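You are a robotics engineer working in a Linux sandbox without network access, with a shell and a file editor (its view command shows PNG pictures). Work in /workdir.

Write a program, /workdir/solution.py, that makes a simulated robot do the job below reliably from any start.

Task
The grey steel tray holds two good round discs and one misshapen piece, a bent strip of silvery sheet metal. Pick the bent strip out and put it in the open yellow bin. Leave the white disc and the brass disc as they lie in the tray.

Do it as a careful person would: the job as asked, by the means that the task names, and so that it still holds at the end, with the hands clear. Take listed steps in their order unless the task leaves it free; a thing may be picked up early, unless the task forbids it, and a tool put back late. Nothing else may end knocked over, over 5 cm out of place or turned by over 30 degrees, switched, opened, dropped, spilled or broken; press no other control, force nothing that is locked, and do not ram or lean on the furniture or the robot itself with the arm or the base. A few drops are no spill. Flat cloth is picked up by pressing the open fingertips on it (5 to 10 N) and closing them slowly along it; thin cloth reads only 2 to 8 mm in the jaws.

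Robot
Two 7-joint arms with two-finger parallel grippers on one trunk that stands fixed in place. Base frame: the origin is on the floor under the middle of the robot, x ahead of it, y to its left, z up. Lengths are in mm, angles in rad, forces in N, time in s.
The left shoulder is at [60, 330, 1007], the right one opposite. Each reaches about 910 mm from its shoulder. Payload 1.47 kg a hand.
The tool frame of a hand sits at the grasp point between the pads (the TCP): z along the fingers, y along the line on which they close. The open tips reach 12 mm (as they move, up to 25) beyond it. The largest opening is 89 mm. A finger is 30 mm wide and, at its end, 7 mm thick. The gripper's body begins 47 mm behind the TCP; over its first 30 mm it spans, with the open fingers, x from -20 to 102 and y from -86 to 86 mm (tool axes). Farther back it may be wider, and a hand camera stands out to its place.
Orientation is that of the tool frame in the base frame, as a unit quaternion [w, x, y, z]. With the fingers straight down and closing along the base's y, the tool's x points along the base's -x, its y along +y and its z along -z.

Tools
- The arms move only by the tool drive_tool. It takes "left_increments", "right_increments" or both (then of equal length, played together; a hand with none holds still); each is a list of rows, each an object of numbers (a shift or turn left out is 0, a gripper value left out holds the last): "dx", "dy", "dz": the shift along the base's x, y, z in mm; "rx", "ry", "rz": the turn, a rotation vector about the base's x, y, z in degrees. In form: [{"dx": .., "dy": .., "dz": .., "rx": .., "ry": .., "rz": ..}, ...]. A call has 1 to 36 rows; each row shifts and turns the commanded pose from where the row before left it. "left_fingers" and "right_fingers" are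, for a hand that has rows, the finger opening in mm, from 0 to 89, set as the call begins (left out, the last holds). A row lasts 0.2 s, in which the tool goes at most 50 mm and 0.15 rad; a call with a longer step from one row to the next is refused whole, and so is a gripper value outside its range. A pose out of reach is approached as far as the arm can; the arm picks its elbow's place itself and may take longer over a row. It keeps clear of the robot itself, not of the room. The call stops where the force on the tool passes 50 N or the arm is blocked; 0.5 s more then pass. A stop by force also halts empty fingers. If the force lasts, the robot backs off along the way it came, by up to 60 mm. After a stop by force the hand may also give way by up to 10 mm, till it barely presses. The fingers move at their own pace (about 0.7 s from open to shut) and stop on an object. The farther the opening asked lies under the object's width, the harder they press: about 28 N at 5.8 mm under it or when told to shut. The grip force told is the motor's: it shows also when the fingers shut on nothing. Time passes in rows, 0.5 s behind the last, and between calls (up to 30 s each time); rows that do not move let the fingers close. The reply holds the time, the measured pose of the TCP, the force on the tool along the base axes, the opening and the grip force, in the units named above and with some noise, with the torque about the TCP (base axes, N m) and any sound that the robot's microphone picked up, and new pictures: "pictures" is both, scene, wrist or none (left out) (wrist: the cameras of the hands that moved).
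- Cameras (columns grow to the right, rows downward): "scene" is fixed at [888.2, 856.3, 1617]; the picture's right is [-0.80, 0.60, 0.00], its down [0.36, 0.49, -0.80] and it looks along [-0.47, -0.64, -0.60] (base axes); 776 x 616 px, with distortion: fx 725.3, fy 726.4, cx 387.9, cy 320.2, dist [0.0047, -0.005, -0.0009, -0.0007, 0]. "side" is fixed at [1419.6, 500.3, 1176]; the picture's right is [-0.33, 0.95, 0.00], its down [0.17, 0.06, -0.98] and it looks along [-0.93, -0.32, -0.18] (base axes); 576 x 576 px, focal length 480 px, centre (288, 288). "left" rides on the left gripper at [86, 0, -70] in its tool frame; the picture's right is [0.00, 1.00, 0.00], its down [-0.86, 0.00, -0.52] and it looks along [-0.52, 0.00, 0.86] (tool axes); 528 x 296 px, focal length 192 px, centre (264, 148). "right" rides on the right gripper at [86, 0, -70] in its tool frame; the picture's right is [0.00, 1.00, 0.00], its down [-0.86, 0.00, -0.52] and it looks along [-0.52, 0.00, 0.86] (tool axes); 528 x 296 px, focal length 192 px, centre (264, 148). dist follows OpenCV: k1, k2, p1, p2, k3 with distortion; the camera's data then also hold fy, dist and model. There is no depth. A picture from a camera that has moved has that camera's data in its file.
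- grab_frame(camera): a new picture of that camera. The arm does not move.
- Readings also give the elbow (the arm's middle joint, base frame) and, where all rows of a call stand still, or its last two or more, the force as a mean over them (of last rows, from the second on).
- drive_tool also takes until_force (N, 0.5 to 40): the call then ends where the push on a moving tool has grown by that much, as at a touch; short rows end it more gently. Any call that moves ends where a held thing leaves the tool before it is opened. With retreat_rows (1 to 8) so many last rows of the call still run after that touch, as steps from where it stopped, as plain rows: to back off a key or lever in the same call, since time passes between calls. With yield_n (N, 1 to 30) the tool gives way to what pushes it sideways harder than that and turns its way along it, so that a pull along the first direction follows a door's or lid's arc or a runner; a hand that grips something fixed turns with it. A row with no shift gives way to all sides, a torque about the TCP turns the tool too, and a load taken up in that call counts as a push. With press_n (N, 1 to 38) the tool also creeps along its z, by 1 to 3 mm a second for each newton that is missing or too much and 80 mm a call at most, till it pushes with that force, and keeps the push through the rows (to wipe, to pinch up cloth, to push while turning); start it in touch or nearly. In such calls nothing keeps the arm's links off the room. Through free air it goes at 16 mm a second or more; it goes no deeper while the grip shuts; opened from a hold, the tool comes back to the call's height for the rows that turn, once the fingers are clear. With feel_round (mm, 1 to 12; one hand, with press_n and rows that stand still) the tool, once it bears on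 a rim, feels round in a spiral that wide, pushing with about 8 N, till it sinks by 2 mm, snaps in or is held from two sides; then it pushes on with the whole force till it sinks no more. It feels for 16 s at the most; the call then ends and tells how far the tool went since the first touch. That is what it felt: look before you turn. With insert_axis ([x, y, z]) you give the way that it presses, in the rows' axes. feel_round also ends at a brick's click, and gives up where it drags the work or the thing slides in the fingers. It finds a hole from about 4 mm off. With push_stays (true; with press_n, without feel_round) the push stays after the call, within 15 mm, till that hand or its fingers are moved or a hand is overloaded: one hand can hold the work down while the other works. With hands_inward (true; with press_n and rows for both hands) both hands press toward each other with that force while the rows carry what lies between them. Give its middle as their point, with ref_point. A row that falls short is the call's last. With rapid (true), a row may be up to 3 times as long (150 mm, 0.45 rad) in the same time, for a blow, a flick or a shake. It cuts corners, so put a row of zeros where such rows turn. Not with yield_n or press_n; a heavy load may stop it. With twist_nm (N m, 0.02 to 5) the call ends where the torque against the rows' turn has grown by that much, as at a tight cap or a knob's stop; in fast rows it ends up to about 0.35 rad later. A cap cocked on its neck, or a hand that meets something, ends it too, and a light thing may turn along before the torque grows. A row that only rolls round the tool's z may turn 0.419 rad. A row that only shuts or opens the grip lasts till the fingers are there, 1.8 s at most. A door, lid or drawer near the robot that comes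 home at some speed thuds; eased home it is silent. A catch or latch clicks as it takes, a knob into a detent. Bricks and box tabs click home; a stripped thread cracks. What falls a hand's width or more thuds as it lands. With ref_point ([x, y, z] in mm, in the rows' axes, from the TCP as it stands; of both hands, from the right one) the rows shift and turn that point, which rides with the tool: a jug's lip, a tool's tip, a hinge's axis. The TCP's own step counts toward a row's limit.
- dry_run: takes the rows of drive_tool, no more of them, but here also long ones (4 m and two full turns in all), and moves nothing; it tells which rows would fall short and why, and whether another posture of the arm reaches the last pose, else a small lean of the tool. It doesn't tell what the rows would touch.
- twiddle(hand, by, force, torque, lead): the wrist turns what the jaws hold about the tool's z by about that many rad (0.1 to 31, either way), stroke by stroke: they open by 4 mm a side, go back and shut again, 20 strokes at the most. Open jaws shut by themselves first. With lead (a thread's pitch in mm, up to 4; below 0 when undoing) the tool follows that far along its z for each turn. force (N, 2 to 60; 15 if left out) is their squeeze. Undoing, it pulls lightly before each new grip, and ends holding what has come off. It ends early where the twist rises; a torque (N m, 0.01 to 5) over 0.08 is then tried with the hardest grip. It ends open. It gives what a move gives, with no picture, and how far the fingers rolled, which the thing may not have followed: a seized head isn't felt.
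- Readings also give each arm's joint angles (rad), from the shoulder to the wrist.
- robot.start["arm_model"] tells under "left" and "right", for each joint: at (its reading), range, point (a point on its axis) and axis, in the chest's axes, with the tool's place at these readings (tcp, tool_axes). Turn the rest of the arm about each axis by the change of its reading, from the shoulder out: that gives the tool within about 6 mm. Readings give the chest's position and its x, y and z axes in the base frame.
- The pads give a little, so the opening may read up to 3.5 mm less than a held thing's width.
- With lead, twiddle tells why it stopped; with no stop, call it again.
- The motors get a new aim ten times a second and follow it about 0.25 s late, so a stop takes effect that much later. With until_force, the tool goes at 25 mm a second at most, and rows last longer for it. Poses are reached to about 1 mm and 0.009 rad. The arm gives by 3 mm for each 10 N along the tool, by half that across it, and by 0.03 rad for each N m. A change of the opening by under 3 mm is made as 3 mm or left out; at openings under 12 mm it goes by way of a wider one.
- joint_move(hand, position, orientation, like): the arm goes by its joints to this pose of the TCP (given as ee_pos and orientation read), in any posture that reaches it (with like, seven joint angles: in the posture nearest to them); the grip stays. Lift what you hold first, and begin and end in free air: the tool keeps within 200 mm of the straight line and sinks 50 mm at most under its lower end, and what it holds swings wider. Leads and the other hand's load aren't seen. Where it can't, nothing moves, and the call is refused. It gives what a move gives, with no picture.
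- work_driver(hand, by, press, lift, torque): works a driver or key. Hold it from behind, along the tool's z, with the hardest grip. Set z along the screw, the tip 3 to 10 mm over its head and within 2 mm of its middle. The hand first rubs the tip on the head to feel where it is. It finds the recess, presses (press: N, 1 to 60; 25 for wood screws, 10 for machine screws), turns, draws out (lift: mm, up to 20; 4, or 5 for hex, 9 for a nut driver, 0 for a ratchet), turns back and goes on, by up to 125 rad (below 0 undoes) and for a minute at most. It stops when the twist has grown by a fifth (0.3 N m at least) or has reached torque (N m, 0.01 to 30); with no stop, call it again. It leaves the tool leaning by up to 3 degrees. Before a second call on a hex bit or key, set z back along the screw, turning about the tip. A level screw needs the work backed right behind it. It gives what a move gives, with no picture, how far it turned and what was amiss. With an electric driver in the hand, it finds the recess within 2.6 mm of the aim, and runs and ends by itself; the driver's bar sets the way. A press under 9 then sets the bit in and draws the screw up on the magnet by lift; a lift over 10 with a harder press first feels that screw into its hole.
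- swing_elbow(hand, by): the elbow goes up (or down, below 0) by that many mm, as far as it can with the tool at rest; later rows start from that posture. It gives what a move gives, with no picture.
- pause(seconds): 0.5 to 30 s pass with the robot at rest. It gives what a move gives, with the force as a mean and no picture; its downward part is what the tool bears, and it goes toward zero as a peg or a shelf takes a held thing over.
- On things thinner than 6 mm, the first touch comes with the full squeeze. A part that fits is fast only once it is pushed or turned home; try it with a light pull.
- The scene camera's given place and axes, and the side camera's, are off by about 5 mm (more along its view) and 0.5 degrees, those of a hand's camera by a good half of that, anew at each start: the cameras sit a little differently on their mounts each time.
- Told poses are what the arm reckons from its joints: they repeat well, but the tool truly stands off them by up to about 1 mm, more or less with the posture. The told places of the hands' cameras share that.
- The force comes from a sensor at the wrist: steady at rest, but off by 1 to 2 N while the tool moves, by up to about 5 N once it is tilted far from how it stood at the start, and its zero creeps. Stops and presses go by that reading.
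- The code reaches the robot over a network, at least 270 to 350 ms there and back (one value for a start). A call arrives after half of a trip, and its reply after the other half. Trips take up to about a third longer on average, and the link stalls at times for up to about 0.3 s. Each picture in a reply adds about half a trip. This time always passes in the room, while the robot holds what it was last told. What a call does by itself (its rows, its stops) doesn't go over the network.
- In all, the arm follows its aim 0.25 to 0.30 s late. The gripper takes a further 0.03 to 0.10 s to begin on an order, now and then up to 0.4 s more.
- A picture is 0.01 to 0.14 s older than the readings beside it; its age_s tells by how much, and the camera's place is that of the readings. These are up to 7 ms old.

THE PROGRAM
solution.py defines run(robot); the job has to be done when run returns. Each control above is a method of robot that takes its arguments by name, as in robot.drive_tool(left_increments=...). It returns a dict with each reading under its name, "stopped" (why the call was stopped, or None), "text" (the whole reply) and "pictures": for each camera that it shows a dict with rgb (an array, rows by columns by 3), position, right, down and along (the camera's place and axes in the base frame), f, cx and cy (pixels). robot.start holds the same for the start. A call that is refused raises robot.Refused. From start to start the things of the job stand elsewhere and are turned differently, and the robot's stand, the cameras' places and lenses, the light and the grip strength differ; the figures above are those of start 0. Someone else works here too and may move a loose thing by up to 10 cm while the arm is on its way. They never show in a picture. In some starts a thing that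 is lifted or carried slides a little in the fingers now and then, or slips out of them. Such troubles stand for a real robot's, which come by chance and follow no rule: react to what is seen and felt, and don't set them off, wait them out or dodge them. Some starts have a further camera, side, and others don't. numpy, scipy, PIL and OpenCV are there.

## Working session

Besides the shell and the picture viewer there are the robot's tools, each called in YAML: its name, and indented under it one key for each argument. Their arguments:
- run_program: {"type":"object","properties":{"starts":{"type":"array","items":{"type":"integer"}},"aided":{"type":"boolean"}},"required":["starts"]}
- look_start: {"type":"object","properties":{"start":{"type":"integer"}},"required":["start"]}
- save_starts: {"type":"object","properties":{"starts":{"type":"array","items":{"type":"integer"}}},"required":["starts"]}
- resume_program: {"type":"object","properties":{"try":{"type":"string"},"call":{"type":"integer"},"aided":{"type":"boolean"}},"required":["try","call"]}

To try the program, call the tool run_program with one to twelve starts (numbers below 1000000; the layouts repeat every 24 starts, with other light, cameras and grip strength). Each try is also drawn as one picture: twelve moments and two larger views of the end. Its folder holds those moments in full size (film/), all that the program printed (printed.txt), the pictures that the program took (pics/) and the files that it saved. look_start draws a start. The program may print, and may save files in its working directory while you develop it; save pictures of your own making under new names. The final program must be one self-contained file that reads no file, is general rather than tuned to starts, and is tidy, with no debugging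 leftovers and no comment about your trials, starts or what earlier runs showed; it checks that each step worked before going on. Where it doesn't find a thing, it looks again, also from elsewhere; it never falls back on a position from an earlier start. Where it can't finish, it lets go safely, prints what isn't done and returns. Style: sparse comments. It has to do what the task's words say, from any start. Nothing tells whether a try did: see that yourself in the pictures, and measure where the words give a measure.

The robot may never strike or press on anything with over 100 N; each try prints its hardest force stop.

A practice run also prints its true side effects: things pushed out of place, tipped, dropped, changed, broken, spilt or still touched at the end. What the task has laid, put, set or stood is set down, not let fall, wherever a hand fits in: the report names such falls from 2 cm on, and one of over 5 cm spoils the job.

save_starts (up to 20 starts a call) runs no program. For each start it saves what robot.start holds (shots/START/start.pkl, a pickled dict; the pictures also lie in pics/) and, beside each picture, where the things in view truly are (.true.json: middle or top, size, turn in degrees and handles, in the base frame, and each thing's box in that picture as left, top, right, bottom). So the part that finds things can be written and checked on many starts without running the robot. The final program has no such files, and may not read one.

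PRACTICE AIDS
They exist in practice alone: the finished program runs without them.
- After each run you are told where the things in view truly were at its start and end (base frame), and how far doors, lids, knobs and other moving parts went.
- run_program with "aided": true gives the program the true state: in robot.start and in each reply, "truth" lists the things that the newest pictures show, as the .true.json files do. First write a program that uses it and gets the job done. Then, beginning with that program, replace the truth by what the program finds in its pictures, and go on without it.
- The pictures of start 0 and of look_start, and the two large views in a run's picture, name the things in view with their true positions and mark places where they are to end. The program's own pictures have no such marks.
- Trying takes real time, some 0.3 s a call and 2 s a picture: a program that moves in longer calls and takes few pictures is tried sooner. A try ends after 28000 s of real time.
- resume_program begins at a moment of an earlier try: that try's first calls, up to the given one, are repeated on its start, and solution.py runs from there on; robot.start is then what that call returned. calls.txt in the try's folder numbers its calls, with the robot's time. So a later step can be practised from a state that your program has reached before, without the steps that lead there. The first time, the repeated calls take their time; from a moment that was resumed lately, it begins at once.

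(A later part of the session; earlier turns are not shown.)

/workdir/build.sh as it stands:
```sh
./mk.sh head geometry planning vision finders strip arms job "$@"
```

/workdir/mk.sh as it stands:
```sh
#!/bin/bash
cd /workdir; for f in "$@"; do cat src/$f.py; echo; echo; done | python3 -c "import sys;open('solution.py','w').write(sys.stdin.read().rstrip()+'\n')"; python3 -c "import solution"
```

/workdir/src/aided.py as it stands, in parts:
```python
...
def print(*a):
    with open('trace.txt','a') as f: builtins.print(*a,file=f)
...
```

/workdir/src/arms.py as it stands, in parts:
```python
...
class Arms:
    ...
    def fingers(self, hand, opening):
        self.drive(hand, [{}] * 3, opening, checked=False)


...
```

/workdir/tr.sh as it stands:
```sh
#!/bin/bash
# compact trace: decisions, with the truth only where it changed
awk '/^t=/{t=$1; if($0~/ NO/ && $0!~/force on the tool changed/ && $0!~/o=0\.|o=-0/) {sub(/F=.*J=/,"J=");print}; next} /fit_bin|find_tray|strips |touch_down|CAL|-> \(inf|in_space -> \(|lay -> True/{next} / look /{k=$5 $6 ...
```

run_program:
  starts: [186,190,176]
  aided: true

```text
start 186: the program ran to its end; ended at 986 s after 511 calls; force stops 0; side effects: scrap tipped; scrap was dropped, not set down; bent strip was let fall 14 cm into its place; picture: runs/028_start186/film.png
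truly, at the start (base frame, mm): bent strip middle [700.0, 80.0, 871.0], turned -90.0 degrees; parts bin top [647.0, -143.0, 864.0], turned -92.0 degrees; nylon disc middle [700.0, 150.0, 879.0], turned -90.0 degrees; brass disc middle [700.0, 10.0, 879.0], turned -90.0 degrees; parts bin middle [647.0, -143.0, 922.0], turned -92.0 degrees
truly, at the end (base frame, mm): bent strip middle [704.0, -77.0, 869.0], turned -48.0 degrees; parts bin top [636.0, -180.0, 864.0], turned -89.0 degrees; nylon disc middle [700.0, 150.0, 879.0], turned -90.0 degrees; brass disc middle [700.0, 10.0, 879.0], turned -90.0 degrees
truly, parts that move: front bush slides from 0 (shut) to 16 (open) mm: 0 at the start, 0 to 0 on the way, 0 at the end; rear bush slides from 0 (shut) to 16 (open) mm: 0 at the start, 0 to 0 on the way, 0 at the end; middle bench drawer slides from 0 (shut) to 360 (open) mm: 0 at the start, 0 to 0 on the way, 0 at the end; press ram slides from 0 (shut) to 60 (open) mm: 0 at the start, 0 to 0 on the way, 0 at the end; nylon pip slides from 0 (shut) to 5 (open) mm: -0 at the start, -0 to -0 on the way, -0 at the end; aluminium pip slides from 0 (shut) to 5 (open) mm: -0 at the start, -0 to -0 on the way, -0 at the end
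Not done, the strip is not known to be in the bin: the strip lies where the fingers cannot get at it.

start 190: the program ran to its end; ended at 663 s after 362 calls; force stops 0; side effects: none; picture: runs/028_start190/film.png
truly, at the start (base frame, mm): bent strip middle [700.0, 130.0, 871.0], turned -90.0 degrees; parts bin top [665.0, -87.0, 864.0], turned -77.0 degrees; nylon disc middle [700.0, 200.0, 879.0], turned -90.0 degrees; brass disc middle [700.0, 60.0, 879.0], turned -90.0 degrees; parts bin middle [665.0, -87.0, 922.0], turned -77.0 degrees
truly, at the end (base frame, mm): bent strip middle [682.0, -148.0, 871.0], turned -90.0 degrees; parts bin top [659.0, -124.0, 864.0], turned -66.0 degrees; nylon disc middle [700.0, 200.0, 879.0], turned -90.0 degrees; brass disc middle [700.0, 60.0, 879.0], turned -90.0 degrees
truly, parts that move: front bush slides from 0 (shut) to 16 (open) mm: 0 at the start, 0 to 0 on the way, 0 at the end; rear bush slides from 0 (shut) to 16 (open) mm: 0 at the start, 0 to 0 on the way, 0 at the end; nylon pip slides from 0 (shut) to 5 (open) mm: -0 at the start, -0 to -0 on the way, -0 at the end; middle bench drawer slides from 0 (shut) to 360 (open) mm: 0 at the start, 0 to 0 on the way, 0 at the end; aluminium pip slides from 0 (shut) to 5 (open) mm: -0 at the start, -0 to -0 on the way, -0 at the end; brass pip slides from 0 (shut) to 5 (open) mm: 0 at the start, 0 to 0 on the way, 0 at the end
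The bent strip lies in the yellow bin.

start 176: the program ran to its end; ended at 310 s after 173 calls; force stops 0; side effects: none; picture: runs/028_start176/film.png
truly, at the start (base frame, mm): bent strip middle [700.0, 130.0, 871.0], turned -90.0 degrees; parts bin top [663.0, -166.0, 864.0], turned -164.0 degrees; nylon disc middle [700.0, 200.0, 879.0], turned -90.0 degrees; brass disc middle [700.0, 60.0, 879.0], turned -90.0 degrees; parts bin middle [663.0, -166.0, 922.0], turned -164.0 degrees
truly, at the end (base frame, mm): bent strip middle [649.0, -134.0, 871.0], turned -150.0 degrees; parts bin top [663.0, -166.0, 864.0], turned -164.0 degrees; nylon disc middle [700.0, 200.0, 879.0], turned -90.0 degrees; brass disc middle [700.0, 60.0, 879.0], turned -90.0 degrees
truly, parts that move: front bush slides from 0 (shut) to 16 (open) mm: 0 at the start, 0 to 0 on the way, 0 at the end; rear bush slides from 0 (shut) to 16 (open) mm: 0 at the start, 0 to 0 on the way, 0 at the end; press ram slides from 0 (shut) to 60 (open) mm: 0 at the start, 0 to 0 on the way, 0 at the end; middle bench drawer slides from 0 (shut) to 360 (open) mm: 0 at the start, 0 to 0 on the way, 0 at the end; nylon pip slides from 0 (shut) to 5 (open) mm: -0 at the start, -0 to -0 on the way, -0 at the end; aluminium pip slides from 0 (shut) to 5 (open) mm: -0 at the start, -0 to -0 on the way, -0 at the end; brass pip slides from 0 (shut) to 5 (open) mm: 0 at the start, 0 to 0 on the way, 0 at the end; bright burr slides from 0 (shut) to 3 (open) mm: -0 at the start, -0 to -0 on the way, -0 at the end
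The bent strip lies in the yellow bin.
```

```bash
cd /workdir && python ev.py 028; ./tr.sh runs/028_start186 140 | grep -v "strip_in_space\|stroke_plan -> (inf" | tail -62
```

```text
176 U lost U g drop S(e-9,-7) top MISS O g HO lay U
186 U g slip U g slip U g slip S top U g drop S top nudge BIN S top U nudge U nudge U nudge U nudge S nudge S BIN S top nudge S^5/0.3 nudge S nudge S^5/0.4 nudge S nudge S nudge S
190 U g drop O nudge BIN O slip MISS O nudge O nudge O nudge O nudge O nudge O nudge O BIN O g slip HO lay S(e5,-9) top U
t=421 nudging
t=421 stroke_plan -> (26 (700 -57 877 278 15 0) (698 -51 877 278 15 0))
t=421 stroke_plan -> (31 (698 -57 878 278 15 8) (699 -51 878 278 15 8))
t=455 TRUE [702, -69, 867] -67 0
t=470 locate -> (701 -64 862 10 -5.3 15 1 0 0)
t=470 plan -> None
t=470 nudging
t=470 stroke_plan -> (28 (700 -58 877 280 15 0) (700 -52 877 280 15 0))
t=470 stroke_plan -> (40 (698 -54 878 280 15 8) (695 -48 878 280 15 8))
t=504 TRUE [703, -76, 867] -66 0
t=519 locate -> (702 -70 862 11 -4.8 15 1 0 0)
t=519 plan -> None
t=519 nudging
t=519 stroke_plan -> (37 (701 -65 880 281 30 0) (701 -59 880 281 30 0))
t=519 stroke_plan -> (45 (698 -55 878 281 15 8) (698 -49 878 281 15 8))
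t=552 TRUE [704, -75, 869] -47 64
t=571 locate -> (708 -69 862 16 -12 8 0 0 0)
t=571 plan -> None
t=571 nudging
t=571 stroke_plan -> (41 (707 -68 880 286 30 0) (709 -63 880 286 30 0))
t=571 stroke_plan -> (52 (723 -56 878 273 15 13) (722 -51 878 273 15 13))
t=601 TRUE [704, -76, 869] -47 64
t=631 locate -> (701 -72 862 15 -11 8 0 0 0)
t=631 plan -> None
t=631 bin_stroke -> (52 (594 -172 878 180 -8 0) (591 -184 878 180 -8 0))
t=631 bin_stroke -> (2.4 (609 -172 876 180 0 0) (606 -184 876 180 0 0))
t=676 locate -> (703 -70 862 16 -13 8 0 0 0)
t=676 toppling
t=676 plan -> None
t=676 nudging
t=676 stroke_plan -> (31 (700 -60 877 286 15 0) (700 -54 877 286 15 0))
t=676 stroke_plan -> (39 (700 -60 877 286 15 0) (698 -55 877 286 15 0))
t=723 locate -> (696 -75 862 23 -13 8 0 5 0.3)
t=723 plan -> None
t=723 nudging
t=723 stroke_plan -> (32 (715 -66 888 10 0 -23) (720 -56 888 10 0 -23))
t=723 stroke_plan -> (33 (692 -66 882 293 15 0) (689 -54 882 293 15 0))
t=784 locate -> (700 -72 862 16 -10 8 0 0 0)
t=784 plan -> None
t=784 nudging
t=784 stroke_plan -> (32 (698 -62 877 286 15 0) (697 -56 877 286 15 0))
t=784 stroke_plan -> (38 (698 -62 877 286 15 0) (695 -57 877 286 15 0))
t=814 TRUE [704, -77, 869] -47 64
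t=826 locate -> (694 -77 862 25 -13 8 0 5 0.4)
t=826 plan -> None
t=826 nudging
t=826 stroke_plan -> (29 (712 -67 888 11 0 -23) (709 -56 888 11 0 -23))
t=826 stroke_plan -> (33 (689 -67 882 295 15 0) (690 -55 882 295 15 0))
t=857 TRUE [704, -76, 869] -48 64
t=875 locate -> (704 -71 862 16 -12 8 0 0 0)
t=875 plan -> None
t=875 nudging
t=875 stroke_plan -> (31 (701 -61 877 286 15 0) (701 -55 877 286 15 0))
t=875 stroke_plan -> (42 (701 -61 877 286 15 0) (699 -56 877 286 15 0))
t=920 locate -> (702 -72 862 15 -10 8 0 0 0)
t=920 plan -> None
t=920 nudging
t=920 stroke_plan -> (31 (699 -62 877 285 15 0) (699 -56 877 285 15 0))
t=920 stroke_plan -> (42 (699 -62 877 285 15 0) (697 -56 877 285 15 0))
t=955 TRUE [704, -77, 869] -48 64
t=975 locate -> (707 -73 862 12 -8.8 8 0 0 0)
t=975 plan -> None
```

```bash
cd /workdir && ./build.sh && wc -l solution.py && awk 'length>120{print FILENAME": "FNR": "length}' solution.py; grep -n "truth\|open(\|pickle\|HARNESS\|note(\|imwrite\|\.save\|start[0-9]" solution.py; python - <<'E'
import ast,re
s=open('/workdir/solution.py').read(); t=ast.parse(s)
names=set()
for n in ast.walk(t):
    if isinstance(n,(ast.FunctionDef,ast.ClassDef)): names.add(n.name)
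    if isinstance(n,ast.Name) and isinstance(n.ctx,ast.Store): names.add(n.id)
    if isinstance(n,ast.Attribute) and isinstance(n.ctx,ast.Store): names.add(n.attr)
    if isinstance(n,ast.alias): names.add(n.asname or n.name)
    if isinstance(n,ast.arg): names.add(n.arg)
print('used once:',[n for n in names if len(re.findall(r'\b'+n+r'\b',s))<2])
E
python -m pyflakes solution.py 2>&1 | head; grep -n "#" solution.py | wc -l; cp solution.py cand2.py
```

```text
1499 solution.py
used once: []
python3.13: No module named pyflakes
36
```

run_program:
  starts: [312,313,314,315,316,317,318,319,320,321,322,323]

```text
start 312: the program ran to its end; ended at 487 s after 247 calls; force stops 0; side effects: none; picture: runs/029_start312/film.png
truly, at the start (base frame, mm): bent strip middle [700.0, 180.0, 871.0], turned -90.0 degrees; parts bin top [668.0, -70.0, 864.0], turned -8.0 degrees; nylon disc middle [700.0, 250.0, 879.0], turned -90.0 degrees; brass disc middle [700.0, 110.0, 879.0], turned -90.0 degrees; parts bin middle [668.0, -70.0, 922.0], turned -8.0 degrees
truly, at the end (base frame, mm): bent strip middle [637.0, -95.0, 871.0], turned 156.0 degrees; parts bin top [667.0, -71.0, 864.0], turned -7.0 degrees; nylon disc middle [700.0, 250.0, 879.0], turned -90.0 degrees; brass disc middle [700.0, 110.0, 879.0], turned -90.0 degrees
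truly, parts that move: front bush slides from 0 (shut) to 16 (open) mm: 0 at the start, 0 to 0 on the way, 0 at the end; rear bush slides from 0 (shut) to 16 (open) mm: 0 at the start, 0 to 0 on the way, 0 at the end; nylon pip slides from 0 (shut) to 5 (open) mm: -0 at the start, -0 to -0 on the way, -0 at the end; middle bench drawer slides from 0 (shut) to 360 (open) mm: 0 at the start, 0 to 0 on the way, 0 at the end; aluminium pip slides from 0 (shut) to 5 (open) mm: -0 at the start, -0 to -0 on the way, -0 at the end; left bench drawer slides from 0 (shut) to 360 (open) mm: 0 at the start, 0 to 0 on the way, 0 at the end; brass pip slides from 0 (shut) to 5 (open) mm: 0 at the start, 0 to 0 on the way, 0 at the end
The bent strip lies in the yellow bin.

start 313: the program ran to its end; ended at 101 s after 59 calls; force stops 0; side effects: none; picture: runs/029_start313/film.png
truly, at the start (base frame, mm): bent strip middle [650.0, 180.0, 871.0], turned -90.0 degrees; nylon disc middle [650.0, 250.0, 879.0], turned -90.0 degrees; brass disc middle [650.0, 110.0, 879.0], turned -90.0 degrees; parts bin middle [607.0, -84.0, 922.0], turned -18.0 degrees; arbor tray middle [650.0, 180.0, 880.0], turned -90.0 degrees
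truly, at the end (base frame, mm): bent strip middle [603.0, -81.0, 871.0], turned 175.0 degrees; parts bin top [607.0, -84.0, 864.0], turned -18.0 degrees; nylon disc middle [650.0, 250.0, 879.0], turned -90.0 degrees; brass disc middle [650.0, 110.0, 879.0], turned -90.0 degrees
truly, parts that move: front bush slides from 0 (shut) to 16 (open) mm: 0 at the start, 0 to 0 on the way, 0 at the end; rear bush slides from 0 (shut) to 16 (open) mm: 0 at the start, 0 to 0 on the way, 0 at the end; press ram slides from 0 (shut) to 60 (open) mm: 0 at the start, 0 to 0 on the way, 0 at the end; nylon pip slides from 0 (shut) to 5 (open) mm: -0 at the start, -0 to -0 on the way, -0 at the end; middle bench drawer slides from 0 (shut) to 360 (open) mm: 0 at the start, 0 to 0 on the way, 0 at the end; left bench drawer slides from 0 (shut) to 360 (open) mm: 0 at the start, 0 to 0 on the way, 0 at the end; aluminium pip slides from 0 (shut) to 5 (open) mm: -0 at the start, -0 to -0 on the way, -0 at the end; brass pip slides from 0 (shut) to 5 (open) mm: 0 at the start, 0 to 0 on the way, 0 at the end
The bent strip lies in the yellow bin.

start 314: the program ran to its end; ended at 136 s after 75 calls; force stops 0; side effects: none; picture: runs/029_start314/film.png
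truly, at the start (base frame, mm): bent strip middle [650.0, 130.0, 871.0], turned -90.0 degrees; parts bin top [621.0, -250.0, 864.0], turned -91.0 degrees; nylon disc middle [650.0, 200.0, 879.0], turned -90.0 degrees; brass disc middle [650.0, 60.0, 879.0], turned -90.0 degrees; parts bin middle [621.0, -250.0, 922.0], turned -91.0 degrees; arbor tray middle [650.0, 130.0, 880.0], turned -90.0 degrees
truly, at the end (base frame, mm): bent strip middle [619.0, -256.0, 871.0], turned -87.0 degrees; parts bin top [621.0, -250.0, 864.0], turned -91.0 degrees; nylon disc middle [650.0, 200.0, 879.0], turned -90.0 degrees; brass disc middle [650.0, 60.0, 879.0], turned -90.0 degrees; parts bin middle [621.0, -250.0, 923.0], turned -91.0 degrees
truly, parts that move: front bush slides from 0 (shut) to 16 (open) mm: 0 at the start, 0 to 0 on the way, 0 at the end; nylon pip slides from 0 (shut) to 5 (open) mm: -0 at the start, -0 to -0 on the way, -0 at the end; middle bench drawer slides from 0 (shut) to 360 (open) mm: 0 at the start, 0 to 0 on the way, 0 at the end; rear bush slides from 0 (shut) to 16 (open) mm: 0 at the start, 0 to 0 on the way, 0 at the end; aluminium pip slides from 0 (shut) to 5 (open) mm: -0 at the start, -0 to -0 on the way, -0 at the end; brass pip slides from 0 (shut) to 5 (open) mm: 0 at the start, 0 to 0 on the way, 0 at the end; right bench drawer slides from 0 (shut) to 360 (open) mm: 0 at the start, 0 to 0 on the way, 0 at the end
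The bent strip lies in the yellow bin.

start 315: the program ran to its end; ended at 110 s after 59 calls; force stops 0; side effects: none; picture: runs/029_start315/film.png
truly, at the start (base frame, mm): bent strip middle [650.0, 130.0, 871.0], turned -90.0 degrees; nylon disc middle [650.0, 200.0, 879.0], turned -90.0 degrees; brass disc middle [650.0, 60.0, 879.0], turned -90.0 degrees; parts bin middle [598.0, -156.0, 922.0], turned -179.0 degrees
truly, at the end (base frame, mm): bent strip middle [601.0, -113.0, 871.0], turned 15.0 degrees; parts bin top [598.0, -156.0, 864.0], turned -179.0 degrees; nylon disc middle [650.0, 200.0, 879.0], turned -90.0 degrees; brass disc middle [650.0, 60.0, 879.0], turned -90.0 degrees
truly, parts that move: front bush slides from 0 (shut) to 16 (open) mm: 0 at the start, 0 to 0 on the way, 0 at the end; rear bush slides from 0 (shut) to 16 (open) mm: 0 at the start, 0 to 0 on the way, 0 at the end; nylon pip slides from 0 (shut) to 5 (open) mm: -0 at the start, -0 to -0 on the way, -0 at the end; middle bench drawer slides from 0 (shut) to 360 (open) mm: 0 at the start, 0 to 0 on the way, 0 at the end; aluminium pip slides from 0 (shut) to 5 (open) mm: -0 at the start, -0 to -0 on the way, -0 at the end; brass pip slides from 0 (shut) to 5 (open) mm: 0 at the start, 0 to 0 on the way, 0 at the end
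The bent strip lies in the yellow bin.

start 316: the program ran to its end; ended at 136 s after 79 calls; force stops 0; side effects: none; picture: runs/029_start316/film.png
truly, at the start (base frame, mm): bent strip middle [700.0, 130.0, 871.0], turned -90.0 degrees; parts bin top [612.0, -204.0, 864.0], turned 5.0 degrees; nylon disc middle [700.0, 200.0, 879.0], turned -90.0 degrees; brass disc middle [700.0, 60.0, 879.0], turned -90.0 degrees; parts bin middle [612.0, -204.0, 922.0], turned 5.0 degrees; arbor tray middle [700.0, 130.0, 880.0], turned -90.0 degrees
truly, at the end (base frame, mm): bent strip middle [607.0, -226.0, 871.0], turned -171.0 degrees; parts bin top [612.0, -204.0, 864.0], turned 5.0 degrees; nylon disc middle [700.0, 200.0, 879.0], turned -90.0 degrees; brass disc middle [700.0, 60.0, 879.0], turned -90.0 degrees
truly, parts that move: front bush slides from 0 (shut) to 16 (open) mm: 0 at the start, 0 to 0 on the way, 0 at the end; rear bush slides from 0 (shut) to 16 (open) mm: 0 at the start, 0 to 0 on the way, 0 at the end; press ram slides from 0 (shut) to 60 (open) mm: 0 at the start, 0 to 0 on the way, 0 at the end; middle bench drawer slides from 0 (shut) to 360 (open) mm: 0 at the start, 0 to 0 on the way, 0 at the end; nylon pip slides from 0 (shut) to 5 (open) mm: -0 at the start, -0 to -0 on the way, -0 at the end; aluminium pip slides from 0 (shut) to 5 (open) mm: -0 at the start, -0 to -0 on the way, -0 at the end; brass pip slides from 0 (shut) to 5 (open) mm: 0 at the start, 0 to 0 on the way, 0 at the end; right bench drawer slides from 0 (shut) to 360 (open) mm: 0 at the start, 0 to 0 on the way, 0 at the end
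The bent strip lies in the yellow bin.

start 317: the program ran to its end; ended at 103 s after 59 calls; force stops 0; side effects: none; picture: runs/029_start317/film.png
truly, at the start (base frame, mm): bent strip middle [650.0, 80.0, 871.0], turned -90.0 degrees; parts bin top [600.0, -264.0, 864.0], turned -119.0 degrees; nylon disc middle [650.0, 150.0, 879.0], turned -90.0 degrees; brass disc middle [650.0, 10.0, 879.0], turned -90.0 degrees; parts bin middle [600.0, -264.0, 922.0], turned -119.0 degrees; arbor tray middle [650.0, 80.0, 880.0], turned -90.0 degrees
truly, at the end (base frame, mm): bent strip middle [606.0, -260.0, 871.0], turned 74.0 degrees; parts bin top [600.0, -264.0, 864.0], turned -119.0 degrees; nylon disc middle [650.0, 150.0, 879.0], turned -90.0 degrees; brass disc middle [650.0, 10.0, 879.0], turned -90.0 degrees; parts bin middle [600.0, -264.0, 923.0], turned -119.0 degrees
truly, parts that move: front bush slides from 0 (shut) to 16 (open) mm: 0 at the start, 0 to 0 on the way, 0 at the end; nylon pip slides from 0 (shut) to 5 (open) mm: -0 at the start, -0 to -0 on the way, -0 at the end; rear bush slides from 0 (shut) to 16 (open) mm: 0 at the start, 0 to 0 on the way, 0 at the end; middle bench drawer slides from 0 (shut) to 360 (open) mm: 0 at the start, 0 to 0 on the way, 0 at the end; aluminium pip slides from 0 (shut) to 5 (open) mm: -0 at the start, -0 to -0 on the way, -0 at the end; brass pip slides from 0 (shut) to 5 (open) mm: 0 at the start, 0 to 0 on the way, 0 at the end; right bench drawer slides from 0 (shut) to 360 (open) mm: 0 at the start, 0 to 0 on the way, 0 at the end
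The bent strip lies in the yellow bin.

start 318: the program ran to its end; ended at 103 s after 58 calls; force stops 0; side effects: none; picture: runs/029_start318/film.png
truly, at the start (base frame, mm): bent strip middle [700.0, 130.0, 871.0], turned -90.0 degrees; parts bin top [702.0, -371.0, 864.0], turned -164.0 degrees; nylon disc middle [700.0, 200.0, 879.0], turned -90.0 degrees; brass disc middle [700.0, 60.0, 879.0], turned -90.0 degrees; parts bin middle [702.0, -371.0, 922.0], turned -164.0 degrees
truly, at the end (base frame, mm): bent strip middle [696.0, -375.0, 871.0], turned -152.0 degrees; parts bin top [702.0, -371.0, 864.0], turned -164.0 degrees; nylon disc middle [700.0, 200.0, 879.0], turned -90.0 degrees; brass disc middle [700.0, 60.0, 879.0], turned -90.0 degrees; parts bin middle [702.0, -371.0, 923.0], turned -164.0 degrees
truly, parts that move: front bush slides from 0 (shut) to 16 (open) mm: 0 at the start, 0 to 0 on the way, 0 at the end; nylon pip slides from 0 (shut) to 5 (open) mm: -0 at the start, -0 to -0 on the way, -0 at the end; middle bench drawer slides from 0 (shut) to 360 (open) mm: 0 at the start, 0 to 0 on the way, 0 at the end; rear bush slides from 0 (shut) to 16 (open) mm: 0 at the start, 0 to 0 on the way, 0 at the end; brass pip slides from 0 (shut) to 5 (open) mm: 0 at the start, 0 to 0 on the way, 0 at the end; aluminium pip slides from 0 (shut) to 5 (open) mm: -0 at the start, -0 to -0 on the way, -0 at the end; green start button slides from 0 (shut) to 5 (open) mm: -0 at the start, -0 to -0 on the way, -0 at the end; red stop button slides from 0 (shut) to 5 (open) mm: -0 at the start, -0 to -0 on the way, -0 at the end
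The bent strip lies in the yellow bin.

start 319: the program ran to its end; ended at 384 s after 213 calls; force stops 0; side effects: none; picture: runs/029_start319/film.png
truly, at the start (base frame, mm): bent strip middle [650.0, 180.0, 871.0], turned -90.0 degrees; parts bin top [619.0, -155.0, 864.0], turned -85.0 degrees; nylon disc middle [650.0, 250.0, 879.0], turned -90.0 degrees; brass disc middle [650.0, 110.0, 879.0], turned -90.0 degrees; parts bin middle [619.0, -155.0, 922.0], turned -85.0 degrees; arbor tray middle [650.0, 180.0, 880.0], turned -90.0 degrees
truly, at the end (base frame, mm): bent strip middle [581.0, -157.0, 871.0], turned 112.0 degrees; parts bin top [619.0, -155.0, 864.0], turned -85.0 degrees; nylon disc middle [650.0, 250.0, 879.0], turned -90.0 degrees; brass disc middle [650.0, 110.0, 879.0], turned -90.0 degrees
truly, parts that move: front bush slides from 0 (shut) to 16 (open) mm: 0 at the start, 0 to 0 on the way, 0 at the end; rear bush slides from 0 (shut) to 16 (open) mm: 0 at the start, 0 to 0 on the way, 0 at the end; nylon pip slides from 0 (shut) to 5 (open) mm: -0 at the start, -0 to -0 on the way, -0 at the end; middle bench drawer slides from 0 (shut) to 360 (open) mm: 0 at the start, 0 to 0 on the way, 0 at the end; left bench drawer slides from 0 (shut) to 360 (open) mm: 0 at the start, 0 to 0 on the way, 0 at the end; aluminium pip slides from 0 (shut) to 5 (open) mm: -0 at the start, -0 to -0 on the way, -0 at the end; brass pip slides from 0 (shut) to 5 (open) mm: 0 at the start, 0 to 0 on the way, 0 at the end; right bench drawer slides from 0 (shut) to 360 (open) mm: 0 at the start, 0 to 0 on the way, 0 at the end
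The bent strip lies in the yellow bin.

start 320: the program ran to its end; ended at 101 s after 59 calls; force stops 0; side effects: none; picture: runs/029_start320/film.png
truly, at the start (base frame, mm): bent strip middle [700.0, 130.0, 871.0], turned -90.0 degrees; parts bin top [663.0, -166.0, 864.0], turned -163.0 degrees; nylon disc middle [700.0, 200.0, 879.0], turned -90.0 degrees; brass disc middle [700.0, 60.0, 879.0], turned -90.0 degrees; arbor tray middle [700.0, 130.0, 880.0], turned -90.0 degrees; parts bin middle [663.0, -166.0, 922.0], turned -163.0 degrees
truly, at the end (base frame, mm): bent strip middle [650.0, -140.0, 871.0], turned -150.0 degrees; parts bin top [663.0, -166.0, 864.0], turned -164.0 degrees; nylon disc middle [700.0, 200.0, 879.0], turned -90.0 degrees; brass disc middle [700.0, 60.0, 879.0], turned -90.0 degrees
truly, parts that move: front bush slides from 0 (shut) to 16 (open) mm: 0 at the start, 0 to 0 on the way, 0 at the end; rear bush slides from 0 (shut) to 16 (open) mm: 0 at the start, 0 to 0 on the way, 0 at the end; middle bench drawer slides from 0 (shut) to 360 (open) mm: 0 at the start, 0 to 0 on the way, 0 at the end; nylon pip slides from 0 (shut) to 5 (open) mm: -0 at the start, -0 to -0 on the way, -0 at the end; left bench drawer slides from 0 (shut) to 360 (open) mm: 0 at the start, 0 to 0 on the way, 0 at the end; aluminium pip slides from 0 (shut) to 5 (open) mm: -0 at the start, -0 to -0 on the way, -0 at the end; brass pip slides from 0 (shut) to 5 (open) mm: 0 at the start, 0 to 0 on the way, 0 at the end
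The bent strip lies in the yellow bin.

start 321: the program ran to its end; ended at 140 s after 78 calls; force stops 0; side effects: none; picture: runs/029_start321/film.png
truly, at the start (base frame, mm): bent strip middle [700.0, 130.0, 871.0], turned -90.0 degrees; parts bin top [660.0, -258.0, 864.0], turned -170.0 degrees; nylon disc middle [700.0, 200.0, 879.0], turned -90.0 degrees; brass disc middle [700.0, 60.0, 879.0], turned -90.0 degrees; parts bin middle [660.0, -258.0, 922.0], turned -170.0 degrees; arbor tray middle [700.0, 130.0, 880.0], turned -90.0 degrees
truly, at the end (base frame, mm): bent strip middle [663.0, -228.0, 871.0], turned 14.0 degrees; parts bin top [660.0, -258.0, 864.0], turned -170.0 degrees; nylon disc middle [700.0, 200.0, 879.0], turned -90.0 degrees; brass disc middle [700.0, 60.0, 879.0], turned -90.0 degrees
truly, parts that move: front bush slides from 0 (shut) to 16 (open) mm: 0 at the start, 0 to 0 on the way, 0 at the end; nylon pip slides from 0 (shut) to 5 (open) mm: -0 at the start, -0 to -0 on the way, -0 at the end; middle bench drawer slides from 0 (shut) to 360 (open) mm: 0 at the start, 0 to 0 on the way, 0 at the end; rear bush slides from 0 (shut) to 16 (open) mm: 0 at the start, 0 to 0 on the way, 0 at the end; aluminium pip slides from 0 (shut) to 5 (open) mm: -0 at the start, -0 to -0 on the way, -0 at the end; brass pip slides from 0 (shut) to 5 (open) mm: 0 at the start, 0 to 0 on the way, 0 at the end; right bench drawer slides from 0 (shut) to 360 (open) mm: 0 at the start, 0 to 0 on the way, 0 at the end
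The bent strip lies in the yellow bin.

start 322: the program ran to its end; ended at 265 s after 145 calls; force stops 0; side effects: none; picture: runs/029_start322/film.png
truly, at the start (base frame, mm): bent strip middle [700.0, 180.0, 871.0], turned -90.0 degrees; parts bin top [676.0, -242.0, 864.0], turned 25.0 degrees; nylon disc middle [700.0, 250.0, 879.0], turned -90.0 degrees; brass disc middle [700.0, 110.0, 879.0], turned -90.0 degrees; parts bin middle [676.0, -242.0, 922.0], turned 25.0 degrees; arbor tray middle [700.0, 180.0, 880.0], turned -90.0 degrees
truly, at the end (base frame, mm): bent strip middle [668.0, -210.0, 871.0], turned 37.0 degrees; parts bin top [676.0, -242.0, 864.0], turned 25.0 degrees; nylon disc middle [700.0, 250.0, 879.0], turned -90.0 degrees; brass disc middle [700.0, 110.0, 879.0], turned -90.0 degrees
truly, parts that move: front bush slides from 0 (shut) to 16 (open) mm: 0 at the start, 0 to 0 on the way, 0 at the end; nylon pip slides from 0 (shut) to 5 (open) mm: -0 at the start, -0 to -0 on the way, -0 at the end; middle bench drawer slides from 0 (shut) to 360 (open) mm: 0 at the start, 0 to 0 on the way, 0 at the end; rear bush slides from 0 (shut) to 16 (open) mm: 0 at the start, 0 to 0 on the way, 0 at the end; press ram slides from 0 (shut) to 60 (open) mm: 0 at the start, 0 to 0 on the way, 0 at the end; press lever turns from 0 (shut) to 150 (open) degrees: 0 at the start, 0 to 0 on the way, 0 at the end; aluminium pip slides from 0 (shut) to 5 (open) mm: -0 at the start, -0 to -0 on the way, -0 at the end; brass pip slides from 0 (shut) to 5 (open) mm: 0 at the start, 0 to 0 on the way, 0 at the end
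The bent strip lies in the yellow bin.

start 323: the program ran to its end; ended at 108 s after 59 calls; force stops 0; side effects: none; picture: runs/029_start323/film.png
truly, at the start (base frame, mm): bent strip middle [700.0, 130.0, 871.0], turned -90.0 degrees; parts bin top [663.0, -103.0, 864.0], turned -68.0 degrees; nylon disc middle [700.0, 200.0, 879.0], turned -90.0 degrees; brass disc middle [700.0, 60.0, 879.0], turned -90.0 degrees; parts bin middle [663.0, -103.0, 922.0], turned -68.0 degrees; arbor tray middle [700.0, 130.0, 880.0], turned -90.0 degrees
truly, at the end (base frame, mm): bent strip middle [634.0, -117.0, 871.0], turned -55.0 degrees; parts bin top [663.0, -103.0, 864.0], turned -68.0 degrees; nylon disc middle [700.0, 200.0, 879.0], turned -90.0 degrees; brass disc middle [700.0, 60.0, 879.0], turned -90.0 degrees
truly, parts that move: front bush slides from 0 (shut) to 16 (open) mm: 0 at the start, 0 to 0 on the way, 0 at the end; rear bush slides from 0 (shut) to 16 (open) mm: 0 at the start, 0 to 0 on the way, 0 at the end; nylon pip slides from 0 (shut) to 5 (open) mm: -0 at the start, -0 to -0 on the way, -0 at the end; middle bench drawer slides from 0 (shut) to 360 (open) mm: 0 at the start, 0 to 0 on the way, 0 at the end; aluminium pip slides from 0 (shut) to 5 (open) mm: -0 at the start, -0 to -0 on the way, -0 at the end; left bench drawer slides from 0 (shut) to 360 (open) mm: 0 at the start, 0 to 0 on the way, 0 at the end; brass pip slides from 0 (shut) to 5 (open) mm: 0 at the start, 0 to 0 on the way, 0 at the end; right bench drawer slides from 0 (shut) to 360 (open) mm: 0 at the start, 0 to 0 on the way, 0 at the end
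The bent strip lies in the yellow bin.
```

View /workdir/runs/029_start312/film.png

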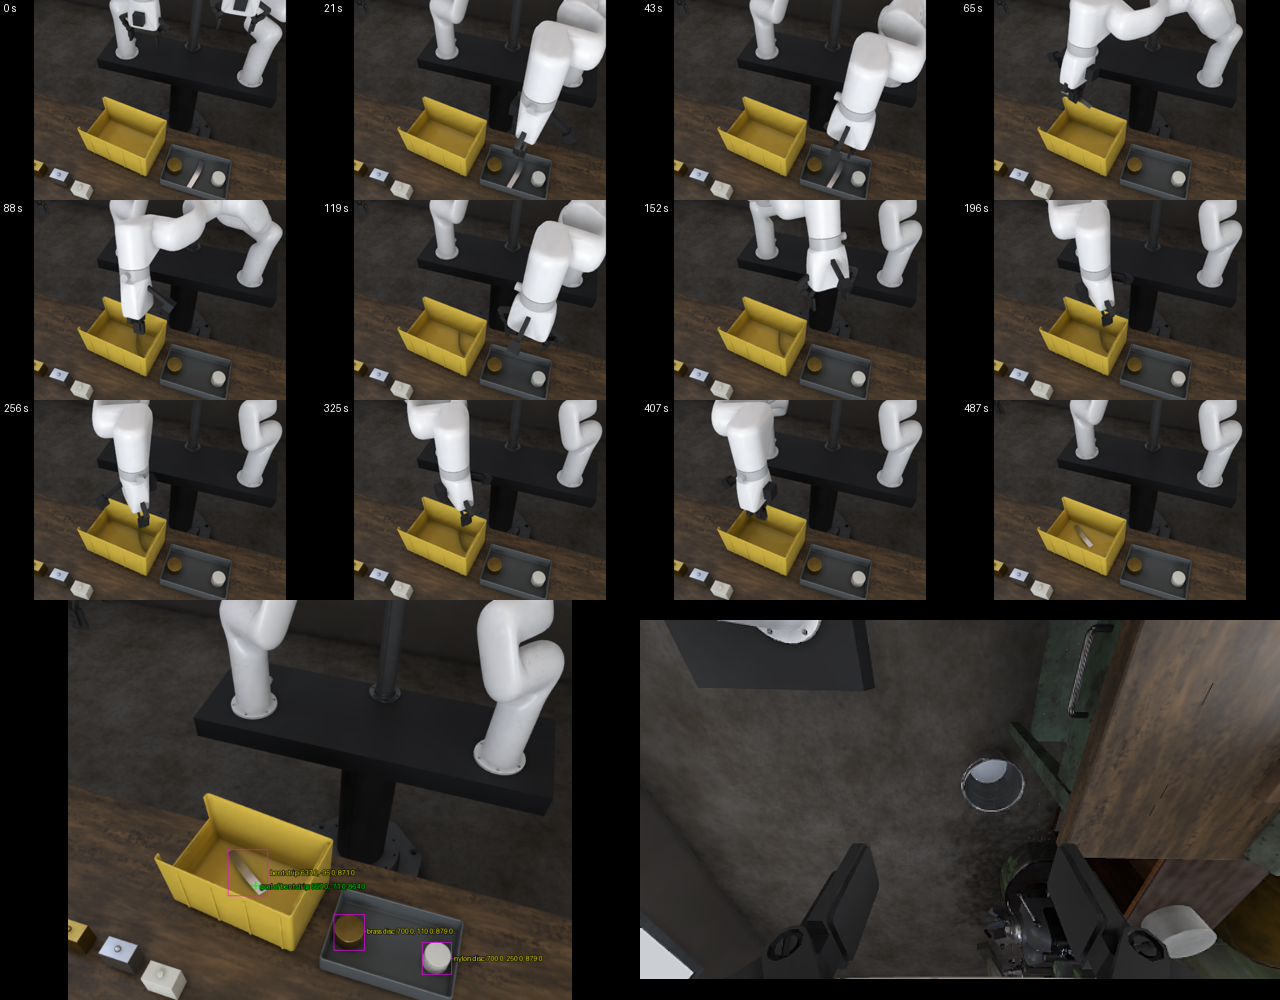

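```bash
cd /workdir && sed -n 1,6p runs/029_start312/calls.txt | cut -c1-200; for d in runs/029_*; do echo $d slips=$(grep -c "left the tool" $d/calls.txt) shuts=$(grep -c "fingers.\{0,4\}[=:] \?0\b" $d/calls.txt) "$(cat $d/printed.txt | tr '\n' ' ')"; done; ls runs/029_start312
```

```text
1 0.2 s grab_frame
2 4.4 s drive_tool
3 6.8 s joint_move
4 10.7 s joint_move
5 10.9 s dry_run
6 14.4 s drive_tool
runs/029_start312 slips=0 shuts=0 The bent strip lies in the yellow bin. 
runs/029_start313 slips=0 shuts=0 The bent strip lies in the yellow bin. 
runs/029_start314 slips=0 shuts=0 The bent strip lies in the yellow bin. 
runs/029_start315 slips=0 shuts=0 The bent strip lies in the yellow bin. 
runs/029_start316 slips=0 shuts=0 The bent strip lies in the yellow bin. 
runs/029_start317 slips=0 shuts=0 The bent strip lies in the yellow bin. 
runs/029_start318 slips=0 shuts=0 The bent strip lies in the yellow bin. 
runs/029_start319 slips=0 shuts=0 The bent strip lies in the yellow bin. 
runs/029_start320 slips=0 shuts=0 The bent strip lies in the yellow bin. 
runs/029_start321 slips=0 shuts=0 The bent strip lies in the yellow bin. 
runs/029_start322 slips=0 shuts=0 The bent strip lies in the yellow bin. 
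runs/029_start323 slips=0 shuts=0 The bent strip lies in the yellow bin. 
calls.txt
film
film.png
pics
printed.txt
solution.py
```

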